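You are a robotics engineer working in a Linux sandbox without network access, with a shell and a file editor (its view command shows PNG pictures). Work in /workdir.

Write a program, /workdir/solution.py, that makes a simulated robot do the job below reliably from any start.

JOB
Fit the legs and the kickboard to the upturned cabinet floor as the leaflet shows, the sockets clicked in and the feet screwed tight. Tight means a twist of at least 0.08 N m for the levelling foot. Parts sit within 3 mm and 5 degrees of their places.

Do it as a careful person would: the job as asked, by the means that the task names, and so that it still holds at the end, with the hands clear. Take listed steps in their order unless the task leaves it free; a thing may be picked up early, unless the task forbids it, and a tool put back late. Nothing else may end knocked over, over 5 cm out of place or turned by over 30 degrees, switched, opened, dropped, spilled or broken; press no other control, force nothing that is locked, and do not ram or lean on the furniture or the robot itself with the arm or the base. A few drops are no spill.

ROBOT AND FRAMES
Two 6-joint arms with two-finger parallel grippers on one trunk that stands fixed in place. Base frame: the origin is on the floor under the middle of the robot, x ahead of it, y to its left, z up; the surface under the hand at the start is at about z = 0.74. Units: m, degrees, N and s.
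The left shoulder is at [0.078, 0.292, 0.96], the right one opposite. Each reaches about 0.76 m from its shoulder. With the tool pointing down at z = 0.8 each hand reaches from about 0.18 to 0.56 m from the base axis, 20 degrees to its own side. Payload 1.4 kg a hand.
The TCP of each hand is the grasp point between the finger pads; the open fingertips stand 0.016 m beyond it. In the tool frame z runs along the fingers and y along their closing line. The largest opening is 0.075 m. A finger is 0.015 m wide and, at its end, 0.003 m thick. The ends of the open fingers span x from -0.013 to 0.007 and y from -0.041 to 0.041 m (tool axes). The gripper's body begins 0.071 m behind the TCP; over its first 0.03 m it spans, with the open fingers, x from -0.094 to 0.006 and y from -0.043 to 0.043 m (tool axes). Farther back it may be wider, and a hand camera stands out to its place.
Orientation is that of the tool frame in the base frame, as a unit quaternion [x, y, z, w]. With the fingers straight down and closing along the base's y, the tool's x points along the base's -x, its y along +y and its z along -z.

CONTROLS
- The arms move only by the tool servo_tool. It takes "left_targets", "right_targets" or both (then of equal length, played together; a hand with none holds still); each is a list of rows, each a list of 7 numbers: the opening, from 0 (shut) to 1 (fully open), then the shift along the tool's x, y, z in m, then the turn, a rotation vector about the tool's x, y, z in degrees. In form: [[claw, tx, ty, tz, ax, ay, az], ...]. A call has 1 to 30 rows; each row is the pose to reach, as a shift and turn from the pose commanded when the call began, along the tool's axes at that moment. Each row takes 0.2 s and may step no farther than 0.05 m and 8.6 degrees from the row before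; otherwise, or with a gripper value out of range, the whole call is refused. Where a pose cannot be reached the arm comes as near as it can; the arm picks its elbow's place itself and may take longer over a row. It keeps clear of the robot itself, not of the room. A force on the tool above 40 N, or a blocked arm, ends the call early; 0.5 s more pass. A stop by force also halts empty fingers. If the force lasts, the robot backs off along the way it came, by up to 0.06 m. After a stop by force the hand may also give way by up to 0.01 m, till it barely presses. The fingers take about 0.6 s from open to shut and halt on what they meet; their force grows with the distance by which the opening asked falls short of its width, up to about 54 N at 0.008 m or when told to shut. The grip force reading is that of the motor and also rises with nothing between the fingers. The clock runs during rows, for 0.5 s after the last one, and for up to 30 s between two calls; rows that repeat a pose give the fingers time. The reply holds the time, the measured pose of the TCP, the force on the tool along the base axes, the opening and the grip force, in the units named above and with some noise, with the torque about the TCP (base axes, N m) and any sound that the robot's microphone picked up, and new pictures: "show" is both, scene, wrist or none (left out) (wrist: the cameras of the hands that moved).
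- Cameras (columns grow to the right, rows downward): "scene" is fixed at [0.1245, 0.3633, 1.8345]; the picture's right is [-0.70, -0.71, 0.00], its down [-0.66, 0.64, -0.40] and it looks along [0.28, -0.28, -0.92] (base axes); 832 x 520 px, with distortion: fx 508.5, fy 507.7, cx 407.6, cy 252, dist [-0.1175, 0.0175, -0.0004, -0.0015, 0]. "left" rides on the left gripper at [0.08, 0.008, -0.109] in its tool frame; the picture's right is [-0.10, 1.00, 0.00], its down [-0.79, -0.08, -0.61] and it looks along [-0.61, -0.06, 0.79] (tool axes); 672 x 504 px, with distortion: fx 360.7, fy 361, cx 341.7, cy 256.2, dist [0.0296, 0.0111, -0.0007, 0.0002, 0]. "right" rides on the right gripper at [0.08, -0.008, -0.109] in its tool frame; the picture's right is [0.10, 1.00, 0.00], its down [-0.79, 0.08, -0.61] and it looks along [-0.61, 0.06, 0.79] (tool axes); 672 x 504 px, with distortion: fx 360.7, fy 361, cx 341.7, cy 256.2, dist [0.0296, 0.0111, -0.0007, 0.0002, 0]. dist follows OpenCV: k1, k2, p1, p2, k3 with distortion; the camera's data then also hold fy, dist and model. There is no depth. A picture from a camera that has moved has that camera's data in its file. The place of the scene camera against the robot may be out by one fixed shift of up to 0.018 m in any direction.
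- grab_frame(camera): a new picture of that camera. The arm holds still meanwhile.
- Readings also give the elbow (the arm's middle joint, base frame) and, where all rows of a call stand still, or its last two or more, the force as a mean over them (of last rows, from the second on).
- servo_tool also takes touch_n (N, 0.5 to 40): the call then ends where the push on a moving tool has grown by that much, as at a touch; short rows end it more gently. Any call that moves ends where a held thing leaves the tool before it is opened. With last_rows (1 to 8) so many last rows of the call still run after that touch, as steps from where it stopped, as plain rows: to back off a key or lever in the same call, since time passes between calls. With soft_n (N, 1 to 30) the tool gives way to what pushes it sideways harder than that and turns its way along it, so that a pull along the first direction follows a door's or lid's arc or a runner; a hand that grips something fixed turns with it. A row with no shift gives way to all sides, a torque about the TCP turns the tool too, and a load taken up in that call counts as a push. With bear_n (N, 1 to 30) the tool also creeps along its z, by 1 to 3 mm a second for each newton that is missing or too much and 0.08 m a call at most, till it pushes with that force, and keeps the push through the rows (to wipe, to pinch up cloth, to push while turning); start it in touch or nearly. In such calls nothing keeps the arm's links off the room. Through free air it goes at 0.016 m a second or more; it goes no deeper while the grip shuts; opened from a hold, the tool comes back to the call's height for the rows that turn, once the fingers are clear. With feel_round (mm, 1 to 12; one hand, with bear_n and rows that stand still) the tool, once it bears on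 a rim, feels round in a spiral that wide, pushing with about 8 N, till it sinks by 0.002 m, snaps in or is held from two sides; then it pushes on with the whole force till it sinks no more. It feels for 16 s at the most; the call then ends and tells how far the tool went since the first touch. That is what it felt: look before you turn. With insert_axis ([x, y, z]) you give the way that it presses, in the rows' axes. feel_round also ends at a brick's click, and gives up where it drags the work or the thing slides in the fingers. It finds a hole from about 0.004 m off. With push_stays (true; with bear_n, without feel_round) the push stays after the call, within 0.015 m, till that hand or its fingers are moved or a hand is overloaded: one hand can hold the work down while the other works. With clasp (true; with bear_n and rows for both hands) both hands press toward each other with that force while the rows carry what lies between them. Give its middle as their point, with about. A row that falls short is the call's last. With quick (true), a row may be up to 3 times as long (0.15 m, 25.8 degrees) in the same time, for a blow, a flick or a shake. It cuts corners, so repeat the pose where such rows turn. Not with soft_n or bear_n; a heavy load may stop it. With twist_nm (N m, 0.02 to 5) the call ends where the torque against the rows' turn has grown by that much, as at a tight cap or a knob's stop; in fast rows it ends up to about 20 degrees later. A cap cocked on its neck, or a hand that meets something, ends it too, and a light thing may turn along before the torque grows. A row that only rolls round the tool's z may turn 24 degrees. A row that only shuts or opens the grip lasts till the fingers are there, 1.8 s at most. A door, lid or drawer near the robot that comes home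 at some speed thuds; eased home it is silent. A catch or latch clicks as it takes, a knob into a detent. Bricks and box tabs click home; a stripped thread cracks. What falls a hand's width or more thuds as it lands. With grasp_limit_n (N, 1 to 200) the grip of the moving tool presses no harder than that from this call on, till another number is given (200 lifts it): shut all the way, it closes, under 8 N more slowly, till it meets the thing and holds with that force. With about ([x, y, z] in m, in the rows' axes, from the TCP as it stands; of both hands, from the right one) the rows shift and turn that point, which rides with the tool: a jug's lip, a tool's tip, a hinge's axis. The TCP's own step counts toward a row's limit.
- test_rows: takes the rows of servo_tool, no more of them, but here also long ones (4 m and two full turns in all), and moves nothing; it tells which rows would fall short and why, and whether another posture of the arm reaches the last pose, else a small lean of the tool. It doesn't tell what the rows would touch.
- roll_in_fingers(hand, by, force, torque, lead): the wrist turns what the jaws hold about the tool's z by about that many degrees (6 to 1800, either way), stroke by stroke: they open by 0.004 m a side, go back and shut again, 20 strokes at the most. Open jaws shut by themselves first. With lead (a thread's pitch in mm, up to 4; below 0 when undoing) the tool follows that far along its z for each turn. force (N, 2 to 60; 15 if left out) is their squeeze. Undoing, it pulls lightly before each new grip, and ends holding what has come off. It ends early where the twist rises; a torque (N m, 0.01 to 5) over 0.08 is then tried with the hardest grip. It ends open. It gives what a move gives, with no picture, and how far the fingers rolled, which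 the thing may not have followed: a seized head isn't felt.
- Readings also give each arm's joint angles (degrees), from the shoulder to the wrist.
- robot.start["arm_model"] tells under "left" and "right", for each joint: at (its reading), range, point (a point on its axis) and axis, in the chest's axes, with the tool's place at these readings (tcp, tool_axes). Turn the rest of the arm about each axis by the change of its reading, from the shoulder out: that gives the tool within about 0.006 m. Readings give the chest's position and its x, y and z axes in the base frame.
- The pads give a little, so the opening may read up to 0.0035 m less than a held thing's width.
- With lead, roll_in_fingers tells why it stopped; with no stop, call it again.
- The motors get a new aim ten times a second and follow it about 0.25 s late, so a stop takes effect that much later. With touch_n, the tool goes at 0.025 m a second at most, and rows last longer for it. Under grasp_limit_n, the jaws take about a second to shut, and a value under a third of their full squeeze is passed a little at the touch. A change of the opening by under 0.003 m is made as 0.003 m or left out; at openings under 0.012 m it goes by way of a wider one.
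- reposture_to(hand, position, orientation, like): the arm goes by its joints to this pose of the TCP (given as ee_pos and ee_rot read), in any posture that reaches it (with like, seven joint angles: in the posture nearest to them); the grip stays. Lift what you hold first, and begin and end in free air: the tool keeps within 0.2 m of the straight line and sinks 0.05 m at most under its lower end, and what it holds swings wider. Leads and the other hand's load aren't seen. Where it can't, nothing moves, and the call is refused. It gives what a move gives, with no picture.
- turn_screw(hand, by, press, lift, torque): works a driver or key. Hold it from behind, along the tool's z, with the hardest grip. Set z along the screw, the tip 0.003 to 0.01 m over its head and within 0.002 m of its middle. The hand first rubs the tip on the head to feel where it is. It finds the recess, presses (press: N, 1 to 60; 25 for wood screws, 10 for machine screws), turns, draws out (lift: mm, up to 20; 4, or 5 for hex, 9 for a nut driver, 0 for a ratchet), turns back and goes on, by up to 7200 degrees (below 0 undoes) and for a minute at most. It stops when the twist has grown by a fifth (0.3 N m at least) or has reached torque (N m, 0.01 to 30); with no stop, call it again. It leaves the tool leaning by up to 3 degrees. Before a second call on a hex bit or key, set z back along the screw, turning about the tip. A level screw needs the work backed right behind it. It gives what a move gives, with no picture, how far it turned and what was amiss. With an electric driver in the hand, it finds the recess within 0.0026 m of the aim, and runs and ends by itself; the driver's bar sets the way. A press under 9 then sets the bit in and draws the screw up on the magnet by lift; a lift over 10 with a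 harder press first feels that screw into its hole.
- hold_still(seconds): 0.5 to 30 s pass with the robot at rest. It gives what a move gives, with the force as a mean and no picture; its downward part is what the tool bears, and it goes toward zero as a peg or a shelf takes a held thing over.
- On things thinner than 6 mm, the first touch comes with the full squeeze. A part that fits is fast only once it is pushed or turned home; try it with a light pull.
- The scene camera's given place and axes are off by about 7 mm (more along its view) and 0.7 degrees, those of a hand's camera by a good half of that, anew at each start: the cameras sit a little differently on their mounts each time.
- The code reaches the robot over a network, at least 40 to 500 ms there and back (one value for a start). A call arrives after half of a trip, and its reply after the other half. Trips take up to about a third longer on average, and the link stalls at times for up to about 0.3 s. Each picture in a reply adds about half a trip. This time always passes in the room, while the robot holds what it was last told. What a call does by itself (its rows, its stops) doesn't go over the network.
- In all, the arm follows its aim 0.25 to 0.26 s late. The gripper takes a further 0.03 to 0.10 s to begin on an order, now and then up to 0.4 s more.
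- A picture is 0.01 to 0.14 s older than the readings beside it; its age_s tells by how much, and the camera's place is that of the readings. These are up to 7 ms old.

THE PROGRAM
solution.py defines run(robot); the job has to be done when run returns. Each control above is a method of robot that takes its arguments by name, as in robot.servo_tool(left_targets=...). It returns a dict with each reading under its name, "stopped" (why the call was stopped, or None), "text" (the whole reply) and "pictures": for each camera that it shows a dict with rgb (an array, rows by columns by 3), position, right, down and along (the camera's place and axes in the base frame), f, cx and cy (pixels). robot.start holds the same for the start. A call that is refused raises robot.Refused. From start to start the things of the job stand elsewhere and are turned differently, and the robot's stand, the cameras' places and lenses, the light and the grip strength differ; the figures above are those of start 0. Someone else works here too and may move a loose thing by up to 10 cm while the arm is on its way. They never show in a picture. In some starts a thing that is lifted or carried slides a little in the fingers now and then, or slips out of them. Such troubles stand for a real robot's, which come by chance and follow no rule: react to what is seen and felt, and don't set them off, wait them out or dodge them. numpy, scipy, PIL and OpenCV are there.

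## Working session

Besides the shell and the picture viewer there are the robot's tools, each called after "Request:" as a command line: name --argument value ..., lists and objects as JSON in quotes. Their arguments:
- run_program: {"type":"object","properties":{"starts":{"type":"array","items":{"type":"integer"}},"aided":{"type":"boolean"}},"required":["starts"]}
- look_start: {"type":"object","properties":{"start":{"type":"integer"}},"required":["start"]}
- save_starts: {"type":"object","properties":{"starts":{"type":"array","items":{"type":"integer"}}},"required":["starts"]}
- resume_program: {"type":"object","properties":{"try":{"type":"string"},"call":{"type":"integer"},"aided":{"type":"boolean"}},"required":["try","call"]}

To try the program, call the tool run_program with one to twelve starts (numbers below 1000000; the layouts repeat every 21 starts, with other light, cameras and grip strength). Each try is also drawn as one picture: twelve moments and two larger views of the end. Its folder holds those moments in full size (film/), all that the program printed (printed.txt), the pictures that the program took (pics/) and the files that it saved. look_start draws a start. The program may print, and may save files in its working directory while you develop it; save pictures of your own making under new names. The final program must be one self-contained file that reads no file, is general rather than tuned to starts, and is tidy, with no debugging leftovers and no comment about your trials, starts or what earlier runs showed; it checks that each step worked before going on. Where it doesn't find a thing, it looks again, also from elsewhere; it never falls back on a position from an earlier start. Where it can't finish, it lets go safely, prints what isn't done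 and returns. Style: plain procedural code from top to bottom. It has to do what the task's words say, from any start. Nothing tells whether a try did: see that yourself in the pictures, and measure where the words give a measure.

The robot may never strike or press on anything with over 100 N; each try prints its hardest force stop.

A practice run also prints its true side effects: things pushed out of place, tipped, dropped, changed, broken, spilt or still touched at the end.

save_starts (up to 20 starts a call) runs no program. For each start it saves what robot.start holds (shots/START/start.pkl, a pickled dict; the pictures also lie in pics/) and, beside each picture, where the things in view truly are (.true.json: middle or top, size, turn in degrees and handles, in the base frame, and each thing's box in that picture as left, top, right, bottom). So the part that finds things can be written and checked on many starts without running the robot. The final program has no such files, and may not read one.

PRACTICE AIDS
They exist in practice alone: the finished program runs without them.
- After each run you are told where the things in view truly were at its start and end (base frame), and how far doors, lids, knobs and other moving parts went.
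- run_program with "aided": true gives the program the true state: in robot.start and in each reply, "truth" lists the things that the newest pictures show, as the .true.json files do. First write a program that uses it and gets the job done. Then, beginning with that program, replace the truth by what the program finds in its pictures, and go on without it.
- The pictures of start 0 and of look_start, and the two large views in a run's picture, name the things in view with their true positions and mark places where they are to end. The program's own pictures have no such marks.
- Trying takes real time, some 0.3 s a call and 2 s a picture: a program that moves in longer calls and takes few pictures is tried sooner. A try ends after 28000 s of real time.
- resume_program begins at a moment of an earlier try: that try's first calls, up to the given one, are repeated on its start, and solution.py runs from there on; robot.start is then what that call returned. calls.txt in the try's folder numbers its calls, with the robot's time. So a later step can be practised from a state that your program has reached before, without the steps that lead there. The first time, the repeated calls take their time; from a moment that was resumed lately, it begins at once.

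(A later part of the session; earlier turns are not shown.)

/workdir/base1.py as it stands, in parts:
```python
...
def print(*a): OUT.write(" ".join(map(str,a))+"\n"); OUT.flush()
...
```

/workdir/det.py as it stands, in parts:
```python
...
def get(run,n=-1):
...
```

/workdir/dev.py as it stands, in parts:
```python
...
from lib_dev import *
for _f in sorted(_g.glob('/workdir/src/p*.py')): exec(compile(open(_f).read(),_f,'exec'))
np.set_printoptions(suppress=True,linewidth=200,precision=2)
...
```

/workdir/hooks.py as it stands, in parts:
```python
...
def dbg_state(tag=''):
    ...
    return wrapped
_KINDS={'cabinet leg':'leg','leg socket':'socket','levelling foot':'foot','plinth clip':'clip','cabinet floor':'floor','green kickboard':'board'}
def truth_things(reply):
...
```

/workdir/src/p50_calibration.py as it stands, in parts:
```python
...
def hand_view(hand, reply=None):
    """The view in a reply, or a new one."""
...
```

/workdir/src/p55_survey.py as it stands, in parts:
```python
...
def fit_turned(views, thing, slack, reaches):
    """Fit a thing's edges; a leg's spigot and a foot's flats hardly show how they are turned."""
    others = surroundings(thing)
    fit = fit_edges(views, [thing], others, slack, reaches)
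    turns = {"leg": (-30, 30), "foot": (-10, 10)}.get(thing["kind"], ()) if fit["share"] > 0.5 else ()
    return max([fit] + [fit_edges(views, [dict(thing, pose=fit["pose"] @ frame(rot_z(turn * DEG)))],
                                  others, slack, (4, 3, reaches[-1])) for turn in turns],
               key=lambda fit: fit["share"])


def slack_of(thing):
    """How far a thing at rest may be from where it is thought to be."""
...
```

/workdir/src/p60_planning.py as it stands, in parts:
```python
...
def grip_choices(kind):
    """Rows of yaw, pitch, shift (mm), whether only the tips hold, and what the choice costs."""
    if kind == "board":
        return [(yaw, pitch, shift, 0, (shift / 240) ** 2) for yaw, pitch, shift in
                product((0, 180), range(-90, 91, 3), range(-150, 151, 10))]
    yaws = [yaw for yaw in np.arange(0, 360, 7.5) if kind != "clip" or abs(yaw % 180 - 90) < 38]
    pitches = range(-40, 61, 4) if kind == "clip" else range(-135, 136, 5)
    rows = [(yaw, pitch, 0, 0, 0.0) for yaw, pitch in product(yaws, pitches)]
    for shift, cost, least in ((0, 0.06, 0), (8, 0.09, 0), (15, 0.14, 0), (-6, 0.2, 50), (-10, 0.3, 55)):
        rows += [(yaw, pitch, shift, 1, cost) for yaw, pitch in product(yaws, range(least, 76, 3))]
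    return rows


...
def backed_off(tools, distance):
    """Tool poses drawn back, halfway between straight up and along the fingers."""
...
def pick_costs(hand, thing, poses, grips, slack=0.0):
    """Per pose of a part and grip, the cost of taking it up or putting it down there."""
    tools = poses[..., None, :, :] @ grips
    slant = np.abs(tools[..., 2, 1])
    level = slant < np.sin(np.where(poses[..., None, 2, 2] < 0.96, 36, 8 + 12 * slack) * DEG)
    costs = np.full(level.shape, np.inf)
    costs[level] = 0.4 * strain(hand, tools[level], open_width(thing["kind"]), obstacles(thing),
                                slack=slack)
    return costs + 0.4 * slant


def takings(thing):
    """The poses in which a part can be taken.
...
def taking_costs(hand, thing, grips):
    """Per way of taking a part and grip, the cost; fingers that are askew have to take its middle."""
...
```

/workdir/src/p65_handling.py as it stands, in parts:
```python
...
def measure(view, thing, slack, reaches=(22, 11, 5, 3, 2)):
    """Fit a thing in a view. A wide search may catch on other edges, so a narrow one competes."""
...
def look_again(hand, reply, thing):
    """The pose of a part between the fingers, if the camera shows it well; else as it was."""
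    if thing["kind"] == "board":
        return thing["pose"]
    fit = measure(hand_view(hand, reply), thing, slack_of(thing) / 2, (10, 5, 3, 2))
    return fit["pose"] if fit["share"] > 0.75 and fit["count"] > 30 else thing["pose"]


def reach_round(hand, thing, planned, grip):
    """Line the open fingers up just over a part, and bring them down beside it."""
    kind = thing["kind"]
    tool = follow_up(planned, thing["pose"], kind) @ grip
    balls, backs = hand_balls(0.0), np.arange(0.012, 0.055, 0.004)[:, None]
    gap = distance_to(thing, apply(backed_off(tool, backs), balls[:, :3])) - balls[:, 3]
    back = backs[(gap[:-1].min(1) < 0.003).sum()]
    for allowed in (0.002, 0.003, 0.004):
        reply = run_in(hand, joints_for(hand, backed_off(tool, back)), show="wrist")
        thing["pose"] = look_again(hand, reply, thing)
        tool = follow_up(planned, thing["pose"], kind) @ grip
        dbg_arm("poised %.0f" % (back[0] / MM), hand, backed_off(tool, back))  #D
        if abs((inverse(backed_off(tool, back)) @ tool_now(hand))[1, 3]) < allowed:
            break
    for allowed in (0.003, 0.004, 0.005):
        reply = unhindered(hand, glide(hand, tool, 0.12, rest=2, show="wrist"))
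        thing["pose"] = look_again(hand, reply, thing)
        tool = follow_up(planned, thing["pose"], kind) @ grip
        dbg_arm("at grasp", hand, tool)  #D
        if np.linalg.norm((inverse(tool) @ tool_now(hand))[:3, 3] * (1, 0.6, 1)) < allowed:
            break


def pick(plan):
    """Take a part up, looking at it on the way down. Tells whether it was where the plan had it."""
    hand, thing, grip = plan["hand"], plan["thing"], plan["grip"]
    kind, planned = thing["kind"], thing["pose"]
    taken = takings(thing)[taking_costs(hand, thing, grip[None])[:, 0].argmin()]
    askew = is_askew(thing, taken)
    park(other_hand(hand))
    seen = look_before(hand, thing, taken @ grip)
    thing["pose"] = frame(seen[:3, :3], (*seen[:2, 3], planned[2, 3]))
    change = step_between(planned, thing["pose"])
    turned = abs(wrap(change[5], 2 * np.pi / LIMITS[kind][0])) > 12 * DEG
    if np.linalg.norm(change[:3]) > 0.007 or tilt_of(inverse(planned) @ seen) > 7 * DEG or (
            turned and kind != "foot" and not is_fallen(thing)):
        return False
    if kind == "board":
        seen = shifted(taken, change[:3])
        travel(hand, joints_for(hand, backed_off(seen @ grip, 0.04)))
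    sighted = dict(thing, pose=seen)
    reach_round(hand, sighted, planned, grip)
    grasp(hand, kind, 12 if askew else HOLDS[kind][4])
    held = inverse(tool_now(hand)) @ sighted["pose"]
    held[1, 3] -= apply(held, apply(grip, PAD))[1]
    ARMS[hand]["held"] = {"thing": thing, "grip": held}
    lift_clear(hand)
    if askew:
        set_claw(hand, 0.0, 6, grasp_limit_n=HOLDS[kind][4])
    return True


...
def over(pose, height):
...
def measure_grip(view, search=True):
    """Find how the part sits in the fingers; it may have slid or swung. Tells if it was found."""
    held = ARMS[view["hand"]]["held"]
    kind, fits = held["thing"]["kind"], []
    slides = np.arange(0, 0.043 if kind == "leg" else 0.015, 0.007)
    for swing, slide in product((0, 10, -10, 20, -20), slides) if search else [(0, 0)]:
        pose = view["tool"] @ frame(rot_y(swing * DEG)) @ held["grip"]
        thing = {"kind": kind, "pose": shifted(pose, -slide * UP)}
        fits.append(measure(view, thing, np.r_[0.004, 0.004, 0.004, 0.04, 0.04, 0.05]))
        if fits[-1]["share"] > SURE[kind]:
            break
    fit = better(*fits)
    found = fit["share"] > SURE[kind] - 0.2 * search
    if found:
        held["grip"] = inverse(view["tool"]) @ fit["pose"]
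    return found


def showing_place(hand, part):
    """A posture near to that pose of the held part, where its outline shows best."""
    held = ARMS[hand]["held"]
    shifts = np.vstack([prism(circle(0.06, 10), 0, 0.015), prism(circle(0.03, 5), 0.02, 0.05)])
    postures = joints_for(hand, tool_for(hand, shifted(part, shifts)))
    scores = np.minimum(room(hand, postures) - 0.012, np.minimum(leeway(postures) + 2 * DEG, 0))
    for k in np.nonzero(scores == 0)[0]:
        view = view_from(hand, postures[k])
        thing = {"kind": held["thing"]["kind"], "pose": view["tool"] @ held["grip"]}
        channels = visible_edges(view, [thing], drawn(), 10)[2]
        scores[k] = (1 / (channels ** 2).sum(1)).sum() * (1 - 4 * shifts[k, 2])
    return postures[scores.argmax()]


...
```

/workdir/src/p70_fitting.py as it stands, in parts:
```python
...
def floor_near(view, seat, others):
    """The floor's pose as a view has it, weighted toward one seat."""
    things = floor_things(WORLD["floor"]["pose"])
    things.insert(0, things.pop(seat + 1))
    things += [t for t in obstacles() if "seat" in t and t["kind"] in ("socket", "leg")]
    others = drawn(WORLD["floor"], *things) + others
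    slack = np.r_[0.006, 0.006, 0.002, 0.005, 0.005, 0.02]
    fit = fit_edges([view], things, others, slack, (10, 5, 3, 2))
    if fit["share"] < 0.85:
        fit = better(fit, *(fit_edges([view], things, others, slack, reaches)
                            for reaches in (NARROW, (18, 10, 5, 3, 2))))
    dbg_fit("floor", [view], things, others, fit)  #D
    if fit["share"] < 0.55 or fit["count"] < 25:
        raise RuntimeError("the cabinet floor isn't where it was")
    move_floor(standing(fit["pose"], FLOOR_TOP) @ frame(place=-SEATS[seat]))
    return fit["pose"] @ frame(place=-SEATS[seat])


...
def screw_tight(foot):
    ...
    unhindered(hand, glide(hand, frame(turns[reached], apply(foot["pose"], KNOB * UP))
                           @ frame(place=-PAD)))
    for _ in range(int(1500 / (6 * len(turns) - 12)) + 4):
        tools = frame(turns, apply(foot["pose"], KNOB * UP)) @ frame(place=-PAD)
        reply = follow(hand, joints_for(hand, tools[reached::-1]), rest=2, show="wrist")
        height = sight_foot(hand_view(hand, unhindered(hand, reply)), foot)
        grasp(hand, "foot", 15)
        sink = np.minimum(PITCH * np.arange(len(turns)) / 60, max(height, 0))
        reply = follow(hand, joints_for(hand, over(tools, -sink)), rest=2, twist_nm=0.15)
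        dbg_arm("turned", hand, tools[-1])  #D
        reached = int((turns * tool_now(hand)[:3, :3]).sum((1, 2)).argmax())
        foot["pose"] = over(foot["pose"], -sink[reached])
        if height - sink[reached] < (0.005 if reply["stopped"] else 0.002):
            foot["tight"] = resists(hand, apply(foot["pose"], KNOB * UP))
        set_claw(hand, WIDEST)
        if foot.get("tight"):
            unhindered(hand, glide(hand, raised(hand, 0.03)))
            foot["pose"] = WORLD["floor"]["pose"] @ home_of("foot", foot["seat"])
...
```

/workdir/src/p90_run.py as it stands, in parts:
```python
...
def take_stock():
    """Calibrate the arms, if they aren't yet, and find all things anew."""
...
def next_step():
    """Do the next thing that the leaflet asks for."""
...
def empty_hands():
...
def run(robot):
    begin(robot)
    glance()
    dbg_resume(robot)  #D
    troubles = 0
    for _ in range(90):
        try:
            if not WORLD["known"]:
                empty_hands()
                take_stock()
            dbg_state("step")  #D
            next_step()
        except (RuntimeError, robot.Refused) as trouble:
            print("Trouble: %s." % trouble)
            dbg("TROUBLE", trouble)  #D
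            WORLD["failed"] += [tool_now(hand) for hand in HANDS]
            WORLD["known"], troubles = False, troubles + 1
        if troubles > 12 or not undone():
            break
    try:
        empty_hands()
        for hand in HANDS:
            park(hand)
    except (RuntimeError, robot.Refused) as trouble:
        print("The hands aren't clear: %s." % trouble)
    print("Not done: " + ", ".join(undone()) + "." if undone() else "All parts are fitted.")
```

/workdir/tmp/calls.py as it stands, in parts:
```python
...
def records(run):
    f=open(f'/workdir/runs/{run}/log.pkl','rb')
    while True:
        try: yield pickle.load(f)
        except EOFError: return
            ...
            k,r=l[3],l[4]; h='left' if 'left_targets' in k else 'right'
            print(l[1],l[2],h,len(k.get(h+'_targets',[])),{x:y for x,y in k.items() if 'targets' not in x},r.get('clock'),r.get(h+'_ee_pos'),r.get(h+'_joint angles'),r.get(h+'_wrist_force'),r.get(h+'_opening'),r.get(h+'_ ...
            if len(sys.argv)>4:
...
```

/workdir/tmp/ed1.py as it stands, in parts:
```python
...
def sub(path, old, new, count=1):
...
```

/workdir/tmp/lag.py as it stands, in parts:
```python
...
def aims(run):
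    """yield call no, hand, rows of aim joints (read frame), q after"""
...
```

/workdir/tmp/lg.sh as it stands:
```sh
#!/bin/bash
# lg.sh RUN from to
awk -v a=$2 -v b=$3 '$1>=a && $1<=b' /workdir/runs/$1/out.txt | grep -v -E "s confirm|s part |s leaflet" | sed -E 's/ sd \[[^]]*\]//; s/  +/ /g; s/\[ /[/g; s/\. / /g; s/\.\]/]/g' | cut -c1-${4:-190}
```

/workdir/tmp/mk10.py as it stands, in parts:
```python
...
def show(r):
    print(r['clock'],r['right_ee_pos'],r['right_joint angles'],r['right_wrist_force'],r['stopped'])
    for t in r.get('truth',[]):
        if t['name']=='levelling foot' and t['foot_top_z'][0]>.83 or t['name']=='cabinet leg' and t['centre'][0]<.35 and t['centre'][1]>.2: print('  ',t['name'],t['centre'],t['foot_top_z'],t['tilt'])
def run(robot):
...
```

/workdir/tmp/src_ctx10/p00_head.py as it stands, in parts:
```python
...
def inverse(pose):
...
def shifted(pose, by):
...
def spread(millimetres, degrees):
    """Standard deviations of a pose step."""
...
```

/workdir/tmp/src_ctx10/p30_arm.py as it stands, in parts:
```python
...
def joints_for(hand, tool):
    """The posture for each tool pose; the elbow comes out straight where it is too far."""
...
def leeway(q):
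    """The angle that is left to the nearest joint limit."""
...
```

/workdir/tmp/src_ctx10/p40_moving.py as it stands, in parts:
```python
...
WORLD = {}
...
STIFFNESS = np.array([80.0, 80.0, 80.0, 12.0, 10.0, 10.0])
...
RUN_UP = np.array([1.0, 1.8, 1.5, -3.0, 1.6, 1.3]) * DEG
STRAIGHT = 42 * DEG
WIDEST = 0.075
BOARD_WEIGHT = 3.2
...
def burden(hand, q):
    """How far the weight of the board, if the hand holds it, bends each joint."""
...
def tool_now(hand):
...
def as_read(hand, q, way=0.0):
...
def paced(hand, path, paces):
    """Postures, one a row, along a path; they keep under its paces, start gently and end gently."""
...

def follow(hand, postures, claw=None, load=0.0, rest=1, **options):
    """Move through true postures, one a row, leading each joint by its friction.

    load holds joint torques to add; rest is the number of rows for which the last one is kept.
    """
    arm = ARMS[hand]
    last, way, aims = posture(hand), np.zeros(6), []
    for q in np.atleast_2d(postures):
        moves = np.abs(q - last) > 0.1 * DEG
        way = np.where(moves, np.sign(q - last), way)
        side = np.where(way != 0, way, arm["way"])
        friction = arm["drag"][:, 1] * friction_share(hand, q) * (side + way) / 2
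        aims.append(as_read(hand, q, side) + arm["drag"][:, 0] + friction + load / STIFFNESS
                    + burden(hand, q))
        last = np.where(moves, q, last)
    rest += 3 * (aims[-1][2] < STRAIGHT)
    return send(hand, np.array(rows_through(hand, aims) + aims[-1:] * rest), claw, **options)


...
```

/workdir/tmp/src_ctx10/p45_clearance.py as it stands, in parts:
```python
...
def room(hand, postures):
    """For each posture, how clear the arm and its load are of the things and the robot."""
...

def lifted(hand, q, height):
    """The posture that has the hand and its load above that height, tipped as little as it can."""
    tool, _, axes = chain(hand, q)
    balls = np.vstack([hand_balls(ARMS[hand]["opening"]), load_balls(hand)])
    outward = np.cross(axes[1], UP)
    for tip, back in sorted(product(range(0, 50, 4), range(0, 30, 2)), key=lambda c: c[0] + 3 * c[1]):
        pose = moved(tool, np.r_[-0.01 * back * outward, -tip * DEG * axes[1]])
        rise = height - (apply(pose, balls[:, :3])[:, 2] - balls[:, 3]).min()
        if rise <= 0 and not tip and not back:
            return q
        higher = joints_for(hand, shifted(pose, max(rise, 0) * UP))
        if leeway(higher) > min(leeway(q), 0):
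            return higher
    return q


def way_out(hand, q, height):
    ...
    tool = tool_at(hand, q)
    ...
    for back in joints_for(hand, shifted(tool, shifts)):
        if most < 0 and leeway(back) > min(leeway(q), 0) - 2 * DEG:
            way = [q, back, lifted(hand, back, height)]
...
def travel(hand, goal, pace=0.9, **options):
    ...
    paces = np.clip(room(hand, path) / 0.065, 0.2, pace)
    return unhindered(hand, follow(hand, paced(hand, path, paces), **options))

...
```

```bash
cd /workdir/tmp; export OMP_NUM_THREADS=1 OPENBLAS_NUM_THREADS=1; cat > kn.py <<'E'
# kn.py RUNGLOB : things that moved while not in a hand
import sys,glob,re,numpy as np
from calls import records
from scipy.optimize import linear_sum_assignment as lsa
K={'cabinet leg':'leg','leg socket':'sock','levelling foot':'foot','plinth clip':'clip','cabinet floor':'FLOOR','green kickboard':'board'}
for d in sorted(sum([glob.glob('/workdir/runs/'+p) for p in sys.argv[1:]],[]),key=lambda s:int(s.split('start')[1])):
    run=d.split('/')[-1]; prev=None; out=[]; plast=None
    for l in records(run):
        if l[0]!='call' or 'truth' not in l[4] or 'left_ee_pos' not in l[4]: continue
        r=l[4]; tr=[t for t in r['truth'] if t['name'] in K]
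        hands=[(np.array(r[h+'_ee_pos']),r[h+'_grasp_force']) for h in ('left','right')]
        if prev:
            ev=[]
            for name in K:
                a=[t for t in prev if t['name']==name]; b=[t for t in tr if t['name']==name]
                if not a or not b: continue
                C=np.array([[np.linalg.norm(np.subtract(x['centre'],y['centre'])) for y in b] for x in a])
                for i,j in zip(*lsa(np.sqrt(C))):
                    x,y=a[i],b[j]; dy=abs((x['yaw']-y['yaw']+180)%360-180)
                    reach=.2 if K[name]=='board' else .075
                    held=any(np.linalg.norm(p-t['centre'])<reach and g>5 for t,hs in ((x,plast),(y,hands)) for p,g in hs)
                    if len(a)!=len(b) and C[i,j]>.03: continue
                    if K[name]=='FLOOR':
                        if C[i,j]>.0035 or dy>1.5 or y['tilt']>1: ev.append('FLOOR%.0fmm/%d/t%d'%(C[i,j]*1e3,dy,y['tilt']))
                    elif not held and (C[i,j]>.0045 or abs(x['tilt']-y['tilt'])>3): ev.append('%s(%.0f,%.0f)%.0fmm/t%d>%d'%(K[name],x['centre'][0]*1e3,x['centre'][1]*1e3,C[i,j]*1e3,x['tilt'],y['tilt']))
            if ev: out.append('%d:'%l[1]+','.join(ev[:2])+('+%d'%(len(ev)-2) if len(ev)>2 else ''))
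        prev=tr; plast=hands
    print(run,*out[:14],'...' if len(out)>14 else '')
E
python3 kn.py '034_*' '033_*' | cut -c1-520
```

```text
034_start0 498:leg(247,166)3mm/t4>0 504:leg(247,165)3mm/t5>0 510:leg(247,166)3mm/t4>0 516:leg(246,165)4mm/t5>0 522:leg(247,165)4mm/t4>0 654:clip(385,161)20mm/t1>3 656:foot(371,162)5mm/t3>0,clip(383,162)20mm/t3>0 660:leg(375,161)3mm/t0>4,foot(375,161)6mm/t0>4+1 662:leg(378,160)3mm/t4>0,foot(381,159)5mm/t4>0+1 
034_start2 191:sock(331,241)96mm/t0>0,sock(358,12)51mm/t1>1+3 193:sock(364,-39)12mm/t1>2,FLOOR8mm/0/t3 194:sock(363,-37)12mm/t2>1,sock(479,16)12mm/t1>5+2 252:leg(449,104)9mm/t0>4,sock(265,171)18mm/t0>4+1 253:leg(450,103)187mm/t4>90,sock(362,-37)59mm/t4>0+2 336:FLOOR4mm/1/t2 337:leg(278,167)920mm/t91>90,sock(265,225)33mm/t2>0+3 338:leg(-241,244)22mm/t90>90 419:sock(233,232)10mm/t0>2,sock(480,190)2mm/t24>31+1 420:sock(230,225)43mm/t2>2,sock(479,189)19mm/t31>0+1 421:sock(187,225)44mm/t2>0,sock(467,178)62mm/t0>0+1 500:
033_start4 278:clip(663,-277)75mm/t0>0 387:leg(512,-24)2mm/t4>0 393:leg(512,-25)3mm/t4>0 405:leg(512,-24)2mm/t4>0 440:leg(509,-22)3mm/t1>7 442:leg(507,-20)4mm/t6>0 759:clip(373,-26)1mm/t0>4,clip(370,205)1mm/t1>5 763:clip(373,-26)2mm/t6>0,clip(370,205)2mm/t5>1 
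033_start5 287:leg(432,195)3mm/t0>4 288:leg(434,197)3mm/t4>0 503:leg(433,-35)5mm/t0>0 
033_start6 371:leg(492,-23)2mm/t4>0 
034_start7 412:leg(514,-40)12mm/t2>3 414:leg(518,-40)13mm/t3>0 512:leg(509,189)5mm/t1>0 513:leg(509,190)5mm/t0>1 530:leg(509,190)5mm/t1>1 531:leg(509,190)5mm/t1>1 584:leg(388,-44)5mm/t1>1 585:leg(388,-44)5mm/t1>2 590:leg(389,-44)5mm/t0>1 591:leg(388,-44)5mm/t1>1 596:leg(389,-44)5mm/t0>0 597:leg(388,-44)5mm/t0>1 602:leg(389,-44)6mm/t1>0 603:leg(389,-44)6mm/t0>1 ...
033_start8 56:sock(479,384)92mm/t0>0 114:foot(430,-115)17mm/t53>71 
033_start10 55:sock(428,394)60mm/t0>0 531:leg(426,11)3mm/t4>0 660:leg(300,22)3mm/t0>4 666:leg(300,22)4mm/t0>5 672:leg(300,22)4mm/t0>5 678:leg(300,22)4mm/t0>5 684:leg(301,22)3mm/t0>5 690:leg(301,22)3mm/t0>5 696:leg(301,22)3mm/t0>5 702:leg(300,22)4mm/t0>5 707:leg(302,19)4mm/t5>0 
034_start11 
033_start11 359:leg(396,-118)33mm/t2>3 360:leg(397,-117)12mm/t3>3,clip(410,-116)5mm/t0>5 365:leg(402,-114)12mm/t4>3,clip(415,-114)7mm/t4>0 366:leg(396,-118)10mm/t3>3 375:leg(401,-116)11mm/t3>4,clip(413,-116)2mm/t3>12 376:leg(403,-115)11mm/t4>4,clip(415,-115)5mm/t12>4 385:leg(405,-112)14mm/t4>4,clip(418,-112)3mm/t4>25 386:leg(409,-112)58mm/t4>4,clip(419,-113)9mm/t25>43 387:leg(422,-55)67mm/t4>1,clip(425,-115)15mm/t43>33 388:leg(402,-118)11mm/t1>1 389:leg(398,-120)16mm/t1>2,clip(440,-111)4mm/t32>26 398:leg(400,-116)9
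033_start13 687:leg(350,215)2mm/t0>4 688:leg(350,213)2mm/t4>0 694:leg(350,212)3mm/t4>0 700:leg(350,212)3mm/t4>0 706:leg(350,212)3mm/t4>0 712:leg(350,212)3mm/t4>0 718:leg(350,212)3mm/t4>0 727:leg(350,212)2mm/t4>0 774:foot(477,220)5mm/t0>3,clip(487,221)3mm/t0>5 775:foot(472,221)5mm/t3>0,clip(486,222)3mm/t5>0 
033_start14 629:leg(290,112)3mm/t4>0 667:leg(289,112)3mm/t4>0 673:leg(289,112)3mm/t4>0 
034_start15 639:leg(304,92)3mm/t4>0 645:leg(304,92)3mm/t4>0 651:leg(304,92)2mm/t4>0 663:leg(303,92)2mm/t4>0 669:leg(303,92)4mm/t4>0 
033_start15 
033_start16 659:leg(292,-81)6mm/t1>7 663:leg(288,-85)4mm/t7>1 
034_start17 386:leg(500,90)7mm/t1>2 387:leg(503,89)5mm/t2>2 392:leg(500,89)5mm/t1>2 416:leg(501,89)5mm/t1>4 417:leg(504,88)5mm/t4>1 668:leg(351,-127)3mm/t1>6 
033_start17 
034_start18 367:leg(453,245)6mm/t1>1 368:leg(452,245)6mm/t1>1 373:leg(453,245)5mm/t1>1 374:leg(453,245)5mm/t1>1 391:leg(452,245)5mm/t0>0 392:leg(452,245)5mm/t0>1 434:leg(446,16)5mm/t1>2 440:leg(446,16)5mm/t1>2 441:leg(448,15)5mm/t2>2 446:leg(445,17)7mm/t3>3 447:leg(449,15)6mm/t3>3 452:leg(446,16)5mm/t1>1 453:leg(447,15)5mm/t1>1 458:leg(446,16)5mm/t2>2 ...
034_start19 620:leg(468,142)5mm/t0>0 621:leg(469,142)5mm/t0>1 632:leg(468,142)6mm/t0>1 633:leg(469,142)6mm/t1>2 644:leg(468,142)5mm/t0>1 645:leg(469,142)5mm/t1>1 665:clip(479,142)2mm/t0>7 666:clip(479,142)2mm/t7>0 
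034_start20 59:sock(656,437)69mm/t0>0 145:sock(631,290)9mm/t0>0 514:leg(518,136)7mm/t1>2 515:leg(520,136)7mm/t2>1 520:leg(519,136)5mm/t0>4 521:leg(521,135)6mm/t4>3 526:leg(518,137)5mm/t1>2 532:leg(519,136)5mm/t0>2 533:leg(520,135)5mm/t2>2 538:leg(517,137)13mm/t3>4 539:leg(522,137)7mm/t4>4 540:leg(520,133)8mm/t4>0 544:leg(518,136)6mm/t1>1 545:leg(520,136)6mm/t1>2 ...
033_start20 
```

```bash
cd /workdir/tmp; export OMP_NUM_THREADS=1 OPENBLAS_NUM_THREADS=1; cat > q4.py <<'E'
import sys,glob,numpy as np
from calls import records
for d in sorted(glob.glob('/workdir/runs/03[234]_start*'),key=lambda s:int(s.split('start')[1])):
    run=d.split('/')[-1]; mt=0; mz=0; lz=0; last=None; heard=set(); lt=0
    for l in records(run):
        if l[0]!='call' or 'truth' not in l[4]: continue
        tr=l[4]['truth']
        if l[4].get('heard'): heard|=set(l[4]['heard'].split(', '))
        s=[t for t in tr if t['name']=='leg socket']; g=[t for t in tr if t['name']=='cabinet leg']
        if len(s)==4: last=s
        if len(g)==4 and all(t['foot_top_z'][0]>.755 for t in g) and any(t['name']=='levelling foot' and t['centre'][2]>.85 for t in tr):
            mt=max([mt]+[t['tilt'] for t in s]); lz=max([lz]+[t['centre'][2] for t in g]); lt=max([lt]+[t['tilt'] for t in g])
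    if last: print(run,'sock tilt',mt,'leg z',lz,'leg tilt',lt,'end',[t['foot_top_z'][0] for t in last],heard)
E
python3 q4.py; cd ..; bash tmp/lg.sh 034_start20 506 545 170 | grep -v "fit m"
```

```text
034_start0 sock tilt 1 leg z 0.812 leg tilt 5 end [0.746, 0.746, 0.746, 0.746] {'snap'}
032_start0 sock tilt 1 leg z 0.812 leg tilt 3 end [0.746, 0.746, 0.746, 0.746] {'snap'}
032_start1 sock tilt 1 leg z 0.817 leg tilt 4 end [0.746, 0.746, 0.746, 0.746] {'snap'}
034_start2 sock tilt 0 leg z 0 leg tilt 0 end [0.746, 0.746, 0.746, 0.0] {'snap', 'pop', 'thud'}
032_start2 sock tilt 1 leg z 0.983 leg tilt 170 end [0.746, 0.746, 0.746, 0.746] {'snap'}
032_start3 sock tilt 1 leg z 0.818 leg tilt 5 end [0.746, 0.746, 0.746, 0.746] {'snap'}
033_start4 sock tilt 1 leg z 0.812 leg tilt 7 end [0.746, 0.746, 0.746, 0.746] {'snap'}
033_start5 sock tilt 1 leg z 0.814 leg tilt 2 end [0.746, 0.746, 0.746, 0.746] {'snap'}
033_start6 sock tilt 0 leg z 0.81 leg tilt 4 end [0.746, 0.746, 0.746, 0.746] {'snap'}
034_start7 sock tilt 1 leg z 0.821 leg tilt 4 end [0.746, 0.746, 0.746, 0.746] {'snap'}
033_start8 sock tilt 1 leg z 0.812 leg tilt 3 end [0.746, 0.746, 0.746, 0.746] {'snap'}
032_start9 sock tilt 1 leg z 0.809 leg tilt 5 end [0.746, 0.746, 0.746, 0.746] {'snap'}
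033_start10 sock tilt 1 leg z 0.812 leg tilt 5 end [0.746, 0.746, 0.746, 0.746] {'snap'}
034_start11 sock tilt 1 leg z 0.813 leg tilt 4 end [0.746, 0.746, 0.746, 0.746] {'snap'}
033_start11 sock tilt 1 leg z 0.993 leg tilt 68 end [0.746, 0.746, 0.746, 0.746] {'snap'}
032_start12 sock tilt 1 leg z 0.813 leg tilt 3 end [0.746, 0.746, 0.746, 0.746] {'snap'}
033_start13 sock tilt 0 leg z 0.812 leg tilt 4 end [0.746, 0.746, 0.746, 0.746] {'snap'}
033_start14 sock tilt 0 leg z 0.809 leg tilt 2 end [0.746, 0.746, 0.746, 0.746] {'snap'}
034_start15 sock tilt 0 leg z 0.813 leg tilt 4 end [0.746, 0.746, 0.746, 0.746] {'snap'}
033_start15 sock tilt 0 leg z 0 leg tilt 0 end [0.74, 0.74, 0.74, 0.74] set()
033_start16 sock tilt 1 leg z 0.813 leg tilt 7 end [0.746, 0.746, 0.746, 0.746] {'snap'}
034_start17 sock tilt 1 leg z 0.815 leg tilt 7 end [0.746, 0.746, 0.746, 0.746] {'snap'}
033_start17 sock tilt 0 leg z 0 leg tilt 0 end [0.74, 0.74, 0.74, 0.74] set()
034_start18 sock tilt 7 leg z 0.816 leg tilt 7 end [0.746, 0.746, 0.747, 0.746] {'snap'}
034_start19 sock tilt 1 leg z 0.815 leg tilt 2 end [0.746, 0.746, 0.746, 0.746] {'snap'}
033_start20 sock tilt 0 leg z 0 leg tilt 0 end [0.74, 0.74, 0.74, 0.74] set()
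034_start20 sock tilt 0 leg z 0.821 leg tilt 4 end [0.746, 0.746, 0.746, 0.746] {'snap'}
506 1432s fit floor holes 0.88 380 d [-0 0.8 -2.6 -0.1 0.2 0.2] at [506.4 133.8 753.4] 83.8 0.2
506 1432s pushed foot [-0.9 0.4 1.3 0.1 0.2 -0.3]
508 1436s open l tcp [505.1 141.7 895.2] lag [0.3 0.4 0.3 -0.7 -0.7 -0.2] F [2.6 0.3 1.8] T [0.06, 0.08, 0.0] o 73.3 0
509 1438s fit floor holes 0.84 303 d [0.5 -0.6 -2 -0.2 0.2 0.1] at [506.9 133.1 754 ] 83.9 0.2
509 1438s seated? foot [2.9 0.7 14.7 -0.2 -0.7 0 ] -119.76
509 1438s truth foot [0.519, 0.136, 0.87] [0.838, 0.902] yaw 113 tilt 0
509 1438s STATE step
509 1438s STROKE left 27 8
510 1445s foot height 13.91
510 1445s truth foot [0.519, 0.136, 0.87] [0.838, 0.902] yaw 113 tilt 0
512 1451s foot height 13.79
512 1451s truth foot [0.519, 0.136, 0.87] [0.838, 0.902] yaw 113 tilt 0
513 1453s shut l tcp [502.2 130.5 892.9] lag [-0.1 -1.1 0.1 0.4 0.3 0.4] F [8.4 -3.3 1.6] T [-0.01, 0.04, -0.03] o 52.6 16.2
515 1461s turned l tcp [509.2 141.1 892.2] err [2.6 3.2 -8.7 0.7 -0.1 0.4] lag [0.8 -2.2 0.4 1.9 -1.9 -0.7] F [11.7 -3.9 0.2] T [0.06, -0.18, 0.09] o 52.6 15.6
518 1470s foot height 12.01
518 1470s truth foot [0.519, 0.136, 0.868] [0.836, 0.9] yaw -42 tilt 0
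519 1472s shut l tcp [502.3 128 892.9] lag [-0.2 -0.9 0.3 0.4 0.2 0.3] F [3.6 -1.3 0.1] T [-0.03, 0.02, -0.03] o 52.6 11.8
521 1480s turned l tcp [506.2 137.9 892.6] err [0.4 1.9 -6.6 0.5 0.3 0.4] lag [0.6 -2.3 1 1 -1.6 -0.9] F [8 -1.9 -1 ] T [0.04, -0.16, 0.04] o 52.6 11.5
524 1489s foot height 10.53
524 1489s truth foot [0.519, 0.136, 0.867] [0.835, 0.899] yaw 163 tilt 0
525 1491s shut l tcp [500.8 129.9 893.1] lag [-0.1 -0.9 -0.4 0.4 0.2 0.4] F [4.3 -1.6 0.2] T [0.0, 0.05, -0.02] o 53.1 13
527 1498s turned l tcp [508.3 140.6 892.2] err [2.4 4 -7 0.7 -0.2 0.5] lag [0.8 -2 0.3 1.8 -2 -0.8] F [10.8 -3.1 0.7] T [0.06, -0.15, 0.08] o 52.9 12.3
530 1508s foot height 8.95
530 1508s truth foot [0.519, 0.136, 0.865] [0.833, 0.897] yaw 7 tilt 0
531 1510s shut l tcp [501.9 127.1 891.4] lag [-0.2 -1 0.3 0.4 0.2 0.4] F [4.6 -1.7 0.1] T [-0.07, -0.02, -0.06] o 52.9 11.7
533 1517s turned l tcp [506.3 140.3 890.5] err [0.4 3.8 -7.2 0.6 0.1 0.5] lag [0.8 -1.8 -0.1 1.7 -1.7 -0.8] F [8.6 -2.5 -0.4] T [0.07, -0.15, 0.09] o 52.9 11.2
536 1526s foot height 7.09
536 1526s truth foot [0.519, 0.136, 0.863] [0.831, 0.895] yaw -147 tilt 0
537 1528s shut l tcp [495 130.5 883.5] lag [-0.2 -0.8 -1.3 0.5 0.1 0.4] F [6.9 -2.9 0.8] T [-0.02, 0.04, -0.08] o 53.4 12.7
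539 1538s turned l tcp [510.8 136.5 888.5] err [5.9 0.3 -7.7 0.1 -1 0.2] lag [0.7 -2.2 0.5 2.7 -1.8 -0.7] F [10.3 -3.2 -0.2] T [0.04, -0.2, 0.1] o 53.2 10.7
542 1547s foot height 5.2
542 1547s truth foot [0.519, 0.136, 0.861] [0.829, 0.894] yaw 60 tilt 0
543 1549s shut l tcp [499.9 129.8 888.1] lag [-0.2 -1 0.3 0.3 0.2 0.5] F [6.7 -2.3 0.5] T [-0.02, -0.01, -0.06] o 53.6 11.9
545 1558s turned l tcp [508.5 139 887.2] err [3.5 2.6 -7.1 0.7 -0.6 0.7] lag [0.7 -2.1 0.5 2.1 -2.1 -1.1] F [11.4 -3.4 0.4] T [0.03, -0.16, 0.1] o 53.6 11.3
```

```bash
cd /workdir; export OMP_NUM_THREADS=1 OPENBLAS_NUM_THREADS=1; grep -n "out of reach" runs/03[234]_start*/out.txt | cut -c1-150; python3 tmp/sm.py 034_start7 | cut -c1-140 | sed -n '5,40p'
```

```text
runs/032_start0/out.txt:757:719 2333s ! servo_tool {'left hand out of reach, approached as far as the arm can': "row 14 (row 14: the arm can't take th
runs/032_start0/out.txt:758:720 2338s TROUBLE the left arm was stopped: out of reach
runs/032_start1/out.txt:294:230 618s ! servo_tool {'left hand out of reach, approached as far as the arm can': "row 4 (row 4: the arm would meet the r
runs/032_start1/out.txt:300:236 625s ! servo_tool {'left hand out of reach, approached as far as the arm can': "row 5 (row 5: the arm would meet the r
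runs/032_start2/out.txt:4631:1391 4576s ! servo_tool {'left hand out of reach, approached as far as the arm can': "row 5 (row 5: the arm would meet th
runs/032_start2/out.txt:4635:1395 4582s ! servo_tool {'left hand out of reach, approached as far as the arm can': "row 2 (row 2: the arm would meet th
runs/032_start2/out.txt:4678:1408 4616s ! servo_tool {'left hand out of reach, approached as far as the arm can': "row 1 (row 1: the arm can't take th
runs/033_start4/out.txt:686:608 1684s ! servo_tool {'right hand out of reach, approached as far as the arm can': "row 1 (row 1: the arm can't take tha
runs/033_start6/out.txt:615:526 1420s ! servo_tool {'right hand out of reach, approached as far as the arm can': "row 1 (row 1: the arm can't take tha
runs/033_start6/out.txt:622:533 1439s ! servo_tool {'right hand out of reach, approached as far as the arm can': "row 1 (row 1: the arm can't take tha
runs/033_start6/out.txt:629:540 1458s ! servo_tool {'right hand out of reach, approached as far as the arm can': "row 1 (row 1: the arm can't take tha
runs/033_start6/out.txt:636:547 1476s ! servo_tool {'right hand out of reach, approached as far as the arm can': "row 1 (row 1: the arm can't take tha
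runs/033_start6/out.txt:643:554 1495s ! servo_tool {'right hand out of reach, approached as far as the arm can': "row 1 (row 1: the arm can't take tha
runs/034_start0/out.txt:430:335 869s ! servo_tool {'left hand out of reach, approached as far as the arm can': "row 1 (row 1: the arm can't take that 
runs/034_start0/out.txt:442:348 907s ! servo_tool {'left hand out of reach, approached as far as the arm can': "row 1 (row 1: the arm can't take that 
runs/034_start0/out.txt:454:361 946s ! servo_tool {'left hand out of reach, approached as far as the arm can': "row 1 (row 1: the arm can't take that 
runs/034_start0/out.txt:461:368 966s ! servo_tool {'left hand out of reach, approached as far as the arm can': "row 1 (row 1: the arm can't take that 
runs/034_start11/out.txt:604:263 802s ! servo_tool {'right hand out of reach, approached as far as the arm can': "row 4 (row 4: the arm would meet the
runs/034_start11/out.txt:981:639 1911s ! servo_tool {'left hand out of reach, approached as far as the arm can': "row 1 (row 1: the arm can't take tha
runs/034_start7/out.txt:520:414 1116s ! servo_tool {'right hand out of reach, approached as far as the arm can': "row 1 (row 1: the arm can't take tha
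runs/034_start7/out.txt:726:635 1756s ! servo_tool {'left hand out of reach, approached as far as the arm can': "row 23 (row 23: the arm can't take th
runs/034_start7/out.txt:728:636 1763s TROUBLE the left arm was stopped: out of reach
125 379s socket(510,481) l>1 s10 p28 gra1 hov5 lan1 snap
151 438s socket(488,323) l>0 s10 p28 gra1 hov1 lan1 snap
168 480s leg(743,217) l>N s54 p85 gra3
187 530s leg(641,302) l>3 s30 p61 gra2 hov3 lan1 pus1
212 588s leg(436,30) l>2 s10 p60
213 594s leg(569,342) l>2 s15 p60 gra1 hov1 lan1 pus1
232 643s leg(435,31) l>1 s10 p60 gra1 hov1 lan1 pus1
251 684s leg(370,412) l>0 s10 p60 gra1 hov1 lan1 pus1
269 728s clip(436,-319) r>3 s20 p14 gra1 !stop:the held thing left the tool TROUBLE the right arm was stopped: stopped in row 6 (right
302 829s clip(435,-321) r>3 s20 p14 gra2 hov3 lan1 pus1
331 904s clip(457,-199) r>N s12 p16 gra1
348 944s clip(386,32) l>2 s12 p13 gra1 hov3 lan1 pus1
380 1019s foot(343,-287) r>3 s20 p53 gra1 hov1 lan1 pus1
401 1075s screw r n21 p20 strokes 10 h 14,13,12,11,9,8,6,5,3,2,1
473 1291s foot(330,-127) l>2 s10 p52 gra2 hov1 lan1 pus1
501 1358s screw l n27 p4 strokes 8 h 13,14,12,11,9,8,6,4,2
554 1525s foot(537,-371) r>1 s10 p52 gra1 hov2 lan1 pus1
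579 1584s screw r n27 p0 strokes 8 h 13,14,12,11,9,7,6,4,2
632 1748s foot(435,-117) l>0 s20 p53 TROUBLE the left arm was stopped: out of reach
659 1847s foot(434,-117) l>0 s20 p53 gra3 hov2 lan1 pus1
685 1916s screw l n27 p0 strokes 8 h 14,14,13,11,10,8,6,4,2
738 2086s board(659,71) l>0 s45 p105 gra1 !stop:the held thing left the tool TROUBLE the left arm was stopped: stopped in row 8 (left h
776 2208s board(660,73) l>0 s45 p105 gra1 !stop:the held thing left the tool TROUBLE the left arm was stopped: stopped in row 7 (left h
811 2331s board(659,75) l>0 s45 p105 gra1 !stop:the held thing left the tool TROUBLE the left arm was stopped: stopped in row 7 (left h
848 2453s board(660,76) l>0 s45 p105 gra1 !stop:the held thing left the tool TROUBLE the left arm was stopped: stopped in row 7 (left h
887 2585s board(659,78) l>0 s45 p105 gra1 !stop:the held thing left the tool TROUBLE the left arm was stopped: stopped in row 7 (left h
925 2716s board(658,84) l>0 s45 p105 gra1 !stop:the held thing left the tool TROUBLE the left arm was stopped: stopped in row 6 (left h
962 2842s board(658,85) l>0 s45 p105 gra1 sli6
1008 2945s cpu 225 s
```

```bash
cd /workdir; export OMP_NUM_THREADS=1 OPENBLAS_NUM_THREADS=1; bash tmp/lg.sh 034_start7 632 636 420 | tail -5; python3 tmp/calls.py 034_start7 633 636 | cut -c1-200;  bash tmp/lg.sh 034_start7 738 750 200; bash tmp/lg.sh 034_start7 962 976 200
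```

```text
632 1748s STATE step
632 1748s PLAN foot [435 -117 771] tilt 0 left seat 0 slant 20 pad [0 0 53] [49 70 35 56 98 24]
635 1756s ! servo_tool {'left hand out of reach, approached as far as the arm can': "row 23 (row 23: the arm can't take that pose from this posture; short by 0.019 m and 0.0 degrees)"}
636 1762s resync l [-0.2 0.2 0.2 0.3 0 -0.2] [0.1 -0.8 0.3 -0.9 -0.1 -0 ]
636 1763s TROUBLE the left arm was stopped: out of reach
633 servo_tool right 17 {} 1754.7 [0.335, -0.4399, 1.2688] [-26.4, -17.2, 0.0, 71.4, 59.1, 91.2, 0.3] [1.4, 1.1, 5.5] 0.0749 0.0
634 servo_tool right 4 {} 1756.2 [0.2914, -0.4582, 1.2916] [-33.5, -23.9, 0.0, 74.3, 56.6, 91.3, -0.2] [0.7, -0.3, 5.0] 0.0749 0.0
635 servo_tool left 30 {} 1761.9 [0.4333, -0.1175, 0.9488] [49.0, 63.5, 0.0, 16.0, 73.5, 99.2, 24.9] [-1.1, 1.8, 0.4] 0.0749 0.2
636 reposture_to right 0 {'hand': 'left', 'position': [0.43283028301326343, -0.11995896805301035, 0.9517066373437965], 'orientation': [0.18371175007991183, 0.9505919891484846, -0.08186350542217574, 0.
738 2086s STATE step
738 2086s PLAN board [659 71 802] tilt 0 left seat 0 slant 45 pad [-10 0 105] [12 79 14 77 46 -74]
738 2086s lookout 50 [0.76 0.89 0.9 ]
739 2092s fit m board 0.91 226 d [-0.1 0.5 0.4 -0.2 -0.5 -0.1] at [659.2 71.4 745 ] -90.8 0.4
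741 2097s resync l [-0.6 1.4 1.5 -1.7 -0.8 -1 ] [0.1 -0 -0.1 -0.1 0 -0 ]
743 2101s poised 28 l tcp [642 98.2 878.6] err [-0.1 -0.9 0.6 -0.3 -0 0.1] lag [0.5 2 0.2 -0.8 1.1 0.5] F [0.7 0.7 2.6] T [0.0, 0.09, -0.07] o 44.8 0
744 2104s at grasp l tcp [646.9 88.6 852.8] err [0.5 0.5 0.2 -0.1 0.2 0.2] lag [0.6 1.8 -1.3 -1.2 1 0.4] F [-11.1 2.7 0.2] T [0.03, 0.1, -0.05] o 44.8 0
745 2106s shut l tcp [649.4 87.6 855.6] lag [0.3 1 -0.6 -0.3 0.4 0.4] F [-7.7 2.1 0.1] T [-0.02, -0.03, -0.07] o 22.7 8.7
746 2106s ! servo_tool {'stopped': 'stopped in row 8 (left hand): the held thing left the tool; the commanded pose is now the measured one', 'stopped in row 8 (left hand)': 'the held thing left the to
746 2109s TROUBLE the left arm was stopped: stopped in row 8 (left hand): the held thing left the tool; the commanded pose is now the measured one
962 2842s WORLD floor[458, 66, 748] block[587, -238, 761] board[658, 85, 805] stand[659, 70, 755] leaflet[830, -110, 872]
962 2842s STATE step
962 2842s PLAN board [658 85 805] tilt 1 left seat 0 slant 45 pad [-20 0 105] [10 79 14 78 46 -77]
962 2842s lookout 50 [0.64 0.75 0.88]
963 2854s fit m board 0.95 300 d [0.3 0 -3.6 0.2 1.6 0.2] at [659.5 84.7 744.2] -90.6 0.3
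966 2860s resync l [-0.7 1.9 0.5 -0.6 -1 -1.1] [0.2 -0 -0.1 -0.1 -0 0 ]
968 2865s poised 28 l tcp [641.4 122.7 880.4] err [-0.9 -0.3 -0.7 0.2 0.1 0 ] lag [0.5 1.7 0.6 -1.6 0.9 0.9] F [-1.6 1.1 2.2] T [-0.04, 0.14, -0.08] o 45.1 0
969 2868s at grasp l tcp [645.6 112.7 854.3] err [-1 0.7 -1.4 0.3 0.3 -0 ] lag [0.6 1.7 0.7 -1.9 0.8 1 ] F [-3.6 1.4 2.4] T [-0.02, 0.11, -0.07] o 45.1 0
970 2870s shut l tcp [649.8 112.2 857 ] lag [0.4 0.8 0.2 -0 0.5 0.5] F [-1.4 0.8 1.4] T [0.07, 0.02, -0.05] o 22 14.2
973 2880s lookout 50 [0.88 0.99 1.09]
976 2887s ! grab_frame {'taken': ''}
976 2887s fit m board 0.40 67 d [-20.7 -12.1 -2.2 -1.9 6.9 -3.1] at [539.3 56.1 780.4] -92.4 10.3
976 2887s fit m board 0.83 126 d [1.4 12.4 -14 -0.3 -1.2 1.3] at [561.5 80.5 768.7] -88.0 4.5
976 2887s fit floor holes 0.85 416 d [-2.4 5.5 1.1 0.2 -0.3 0.5] at [506 186.7 757.1] -88.8 0.4
```

```bash
cd /workdir; rm -rf tmp/src_ctx11; cp -r src tmp/src_ctx11; cat > tmp/e.py <<'E'
from ed1 import *
S='/workdir/src/'
# --- travel without downward lead
p=S+'p40_moving.py'
sub(p,'''STRAIGHT = 42 * DEG
''','''# A joint may run on to its aim, so on the way over things none is led downward.
NOT_DOWN = np.array([np.inf, 0, 0, np.inf, np.inf, np.inf])
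STRAIGHT = 42 * DEG
''')
sub(p,'''def follow(hand, postures, claw=None, load=0.0, rest=1, **options):
    """Move through true postures, one a row, leading each joint by its friction.
''','''def follow(hand, postures, claw=None, load=0.0, rest=1, lead=np.inf, **options):
    """Move through true postures, one a row, leading each joint by its friction, up to lead.
''')
sub(p,'''        aims.append(as_read(hand, q, side) + arm["drag"][:, 0] + friction + load / STIFFNESS
                    + burden(hand, q))''','''        aims.append(as_read(hand, q, side) + arm["drag"][:, 0] + np.minimum(friction, lead)
                    + load / STIFFNESS + burden(hand, q))''')
p=S+'p45_clearance.py'
sub(p,'''paced(hand, path, paces), **options))''','''paced(hand, path, paces), lead=NOT_DOWN, **options))''')
sub(p,'''def lifted(hand, q, height):''','''def as_easy(q, start, give):
    """Whether a posture keeps off the limits and a straight elbow, or is about as near as start."""
    return (leeway(q) > min(leeway(start), 0) - give * DEG
            and q[2] > min(start[2], STRAIGHT) - (2 + 2 * give) * DEG)


def lifted(hand, q, height):''')
sub(p,'''        if leeway(higher) > min(leeway(q), 0):''','''        if as_easy(higher, q, 0):''')
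sub(p,'''        if most < 0 and leeway(back) > min(leeway(q), 0) - 2 * DEG:''','''        if most < 0 and as_easy(back, q, 2):''')
# --- far picks cost more
p=S+'p60_planning.py'
sub(p,'''    return costs + 0.4 * slant
''','''    return costs + 0.4 * slant + 2.5 * np.maximum(STRAIGHT - joints_for(hand, tools)[..., 2], 0)
''')
# --- handling
p=S+'p65_handling.py'
sub(p,'''    fit = measure(hand_view(hand, reply), thing, slack_of(thing) / 2, (10, 5, 3, 2))
''','''    fit = measure(hand_view(hand, reply), thing, slack_of(thing) / 2, (10, 5, 3, 2))
    if fit["edges"] > 60 and fit["share"] < 0.4:
        raise RuntimeError("a %s isn't where it was" % thing["kind"])
''')
sub(p,'''        if abs((inverse(backed_off(tool, back)) @ tool_now(hand))[1, 3]) < allowed:''','''        miss = (inverse(backed_off(tool, back)) @ tool_now(hand))[:3, 3]
        if np.abs(miss * (0.3, 1, 0.3)).max() < allowed:''')
sub(p,'''        fits.append(measure(view, thing, np.r_[0.004, 0.004, 0.004, 0.04, 0.04, 0.05]))''','''        fits.append(measure(view, thing, np.r_[spread(4, 2.3)[:5], 0.05 if search else 0.02]))''')
sub(p,'''    scores = np.minimum(room(hand, postures) - 0.012, np.minimum(leeway(postures) + 2 * DEG, 0))
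''','''    scores = np.minimum(room(hand, postures) - 0.012, np.minimum(leeway(postures) + 2 * DEG, 0))
    merits = (1 - 4 * shifts[:, 2]) * np.clip(postures[:, 2] / STRAIGHT, 0, 1) ** 3
''')
sub(p,'''.sum() * (1 - 4 * shifts[k, 2])''','''.sum() * merits[k]''')
sub(p,'''12 if askew else''','''25 if askew else''')
sub(p,'''    taken = takings(thing)[taking_costs(hand, thing, grip[None])[:, 0].argmin()]
''','''    costs = taking_costs(hand, thing, grip[None])[:, 0]
    taken = takings(thing)[costs.argmin()]
''')
sub(p,'''    if kind == "board":
        seen = shifted(taken, change[:3])''','''    if kind == "board":
        seen = shifted(taken, change[:3])''')
p=S+'p55_survey.py'
sub(p,'''    turns = {"leg": (-30, 30), "foot": (-10, 10)}.get(thing["kind"], ()) if fit["share"] > 0.5 else ()
''','''    free = fit["share"] > 0.5 and slack[5] > 0.03
    turns = {"leg": (-30, 30), "foot": (-10, 10)}.get(thing["kind"], ()) if free else ()
''')
# --- screwing
p=S+'p70_fitting.py'
sub(p,'''        reply = follow(hand, joints_for(hand, over(tools, -sink)), rest=2, twist_nm=0.15)
''','''        low = max(tools[0, 2, 3] - tool_now(hand)[2, 3], 0)
        reply = follow(hand, joints_for(hand, over(tools, -sink - low)), rest=2, twist_nm=0.15)
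''')
# --- main loop
p=S+'p90_run.py'
sub(p,'''    for _ in range(90):
        try:
            if not WORLD["known"]:
                empty_hands()
                take_stock()
            dbg_state("step")  #D
            next_step()
''','''    for _ in range(100):
        try:
            if WORLD["known"]:
                dbg_state("step")  #D
                next_step()
            else:
                empty_hands()
                take_stock()
''')
E
cd tmp; python3 e.py; cat det.py | head -40; grep -n "views" ../runs/034_start2/out.txt | head -3; python3 - <<'E'
from calls import records
print([(l[1],len(l[2])) for l in records('034_start2') if l[0]=='views'],[l[1] for l in records('034_start2') if l[0]=='state'])
E
```

```text
[(54, 44), (148, 20), (229, 20), (246, 32), (292, 20), (310, 32), (329, 44), (374, 20), (391, 32), (410, 44), (456, 20), (475, 32), (493, 44), (538, 20), (556, 32), (573, 44), (641, 20), (658, 32), (676, 44), (718, 20), (737, 32), (756, 44), (779, 20), (798, 32), (817, 44), (840, 20), (858, 32), (878, 44), (904, 20), (923, 32), (941, 44), (970, 20), (990, 32), (1007, 44)] [54, 76, 99, 118, 148, 170, 246, 329, 410, 493, 573, 594, 615, 676, 694, 756, 817, 878, 941, 1007, 1008]cat: det.py: No such file or directory
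```

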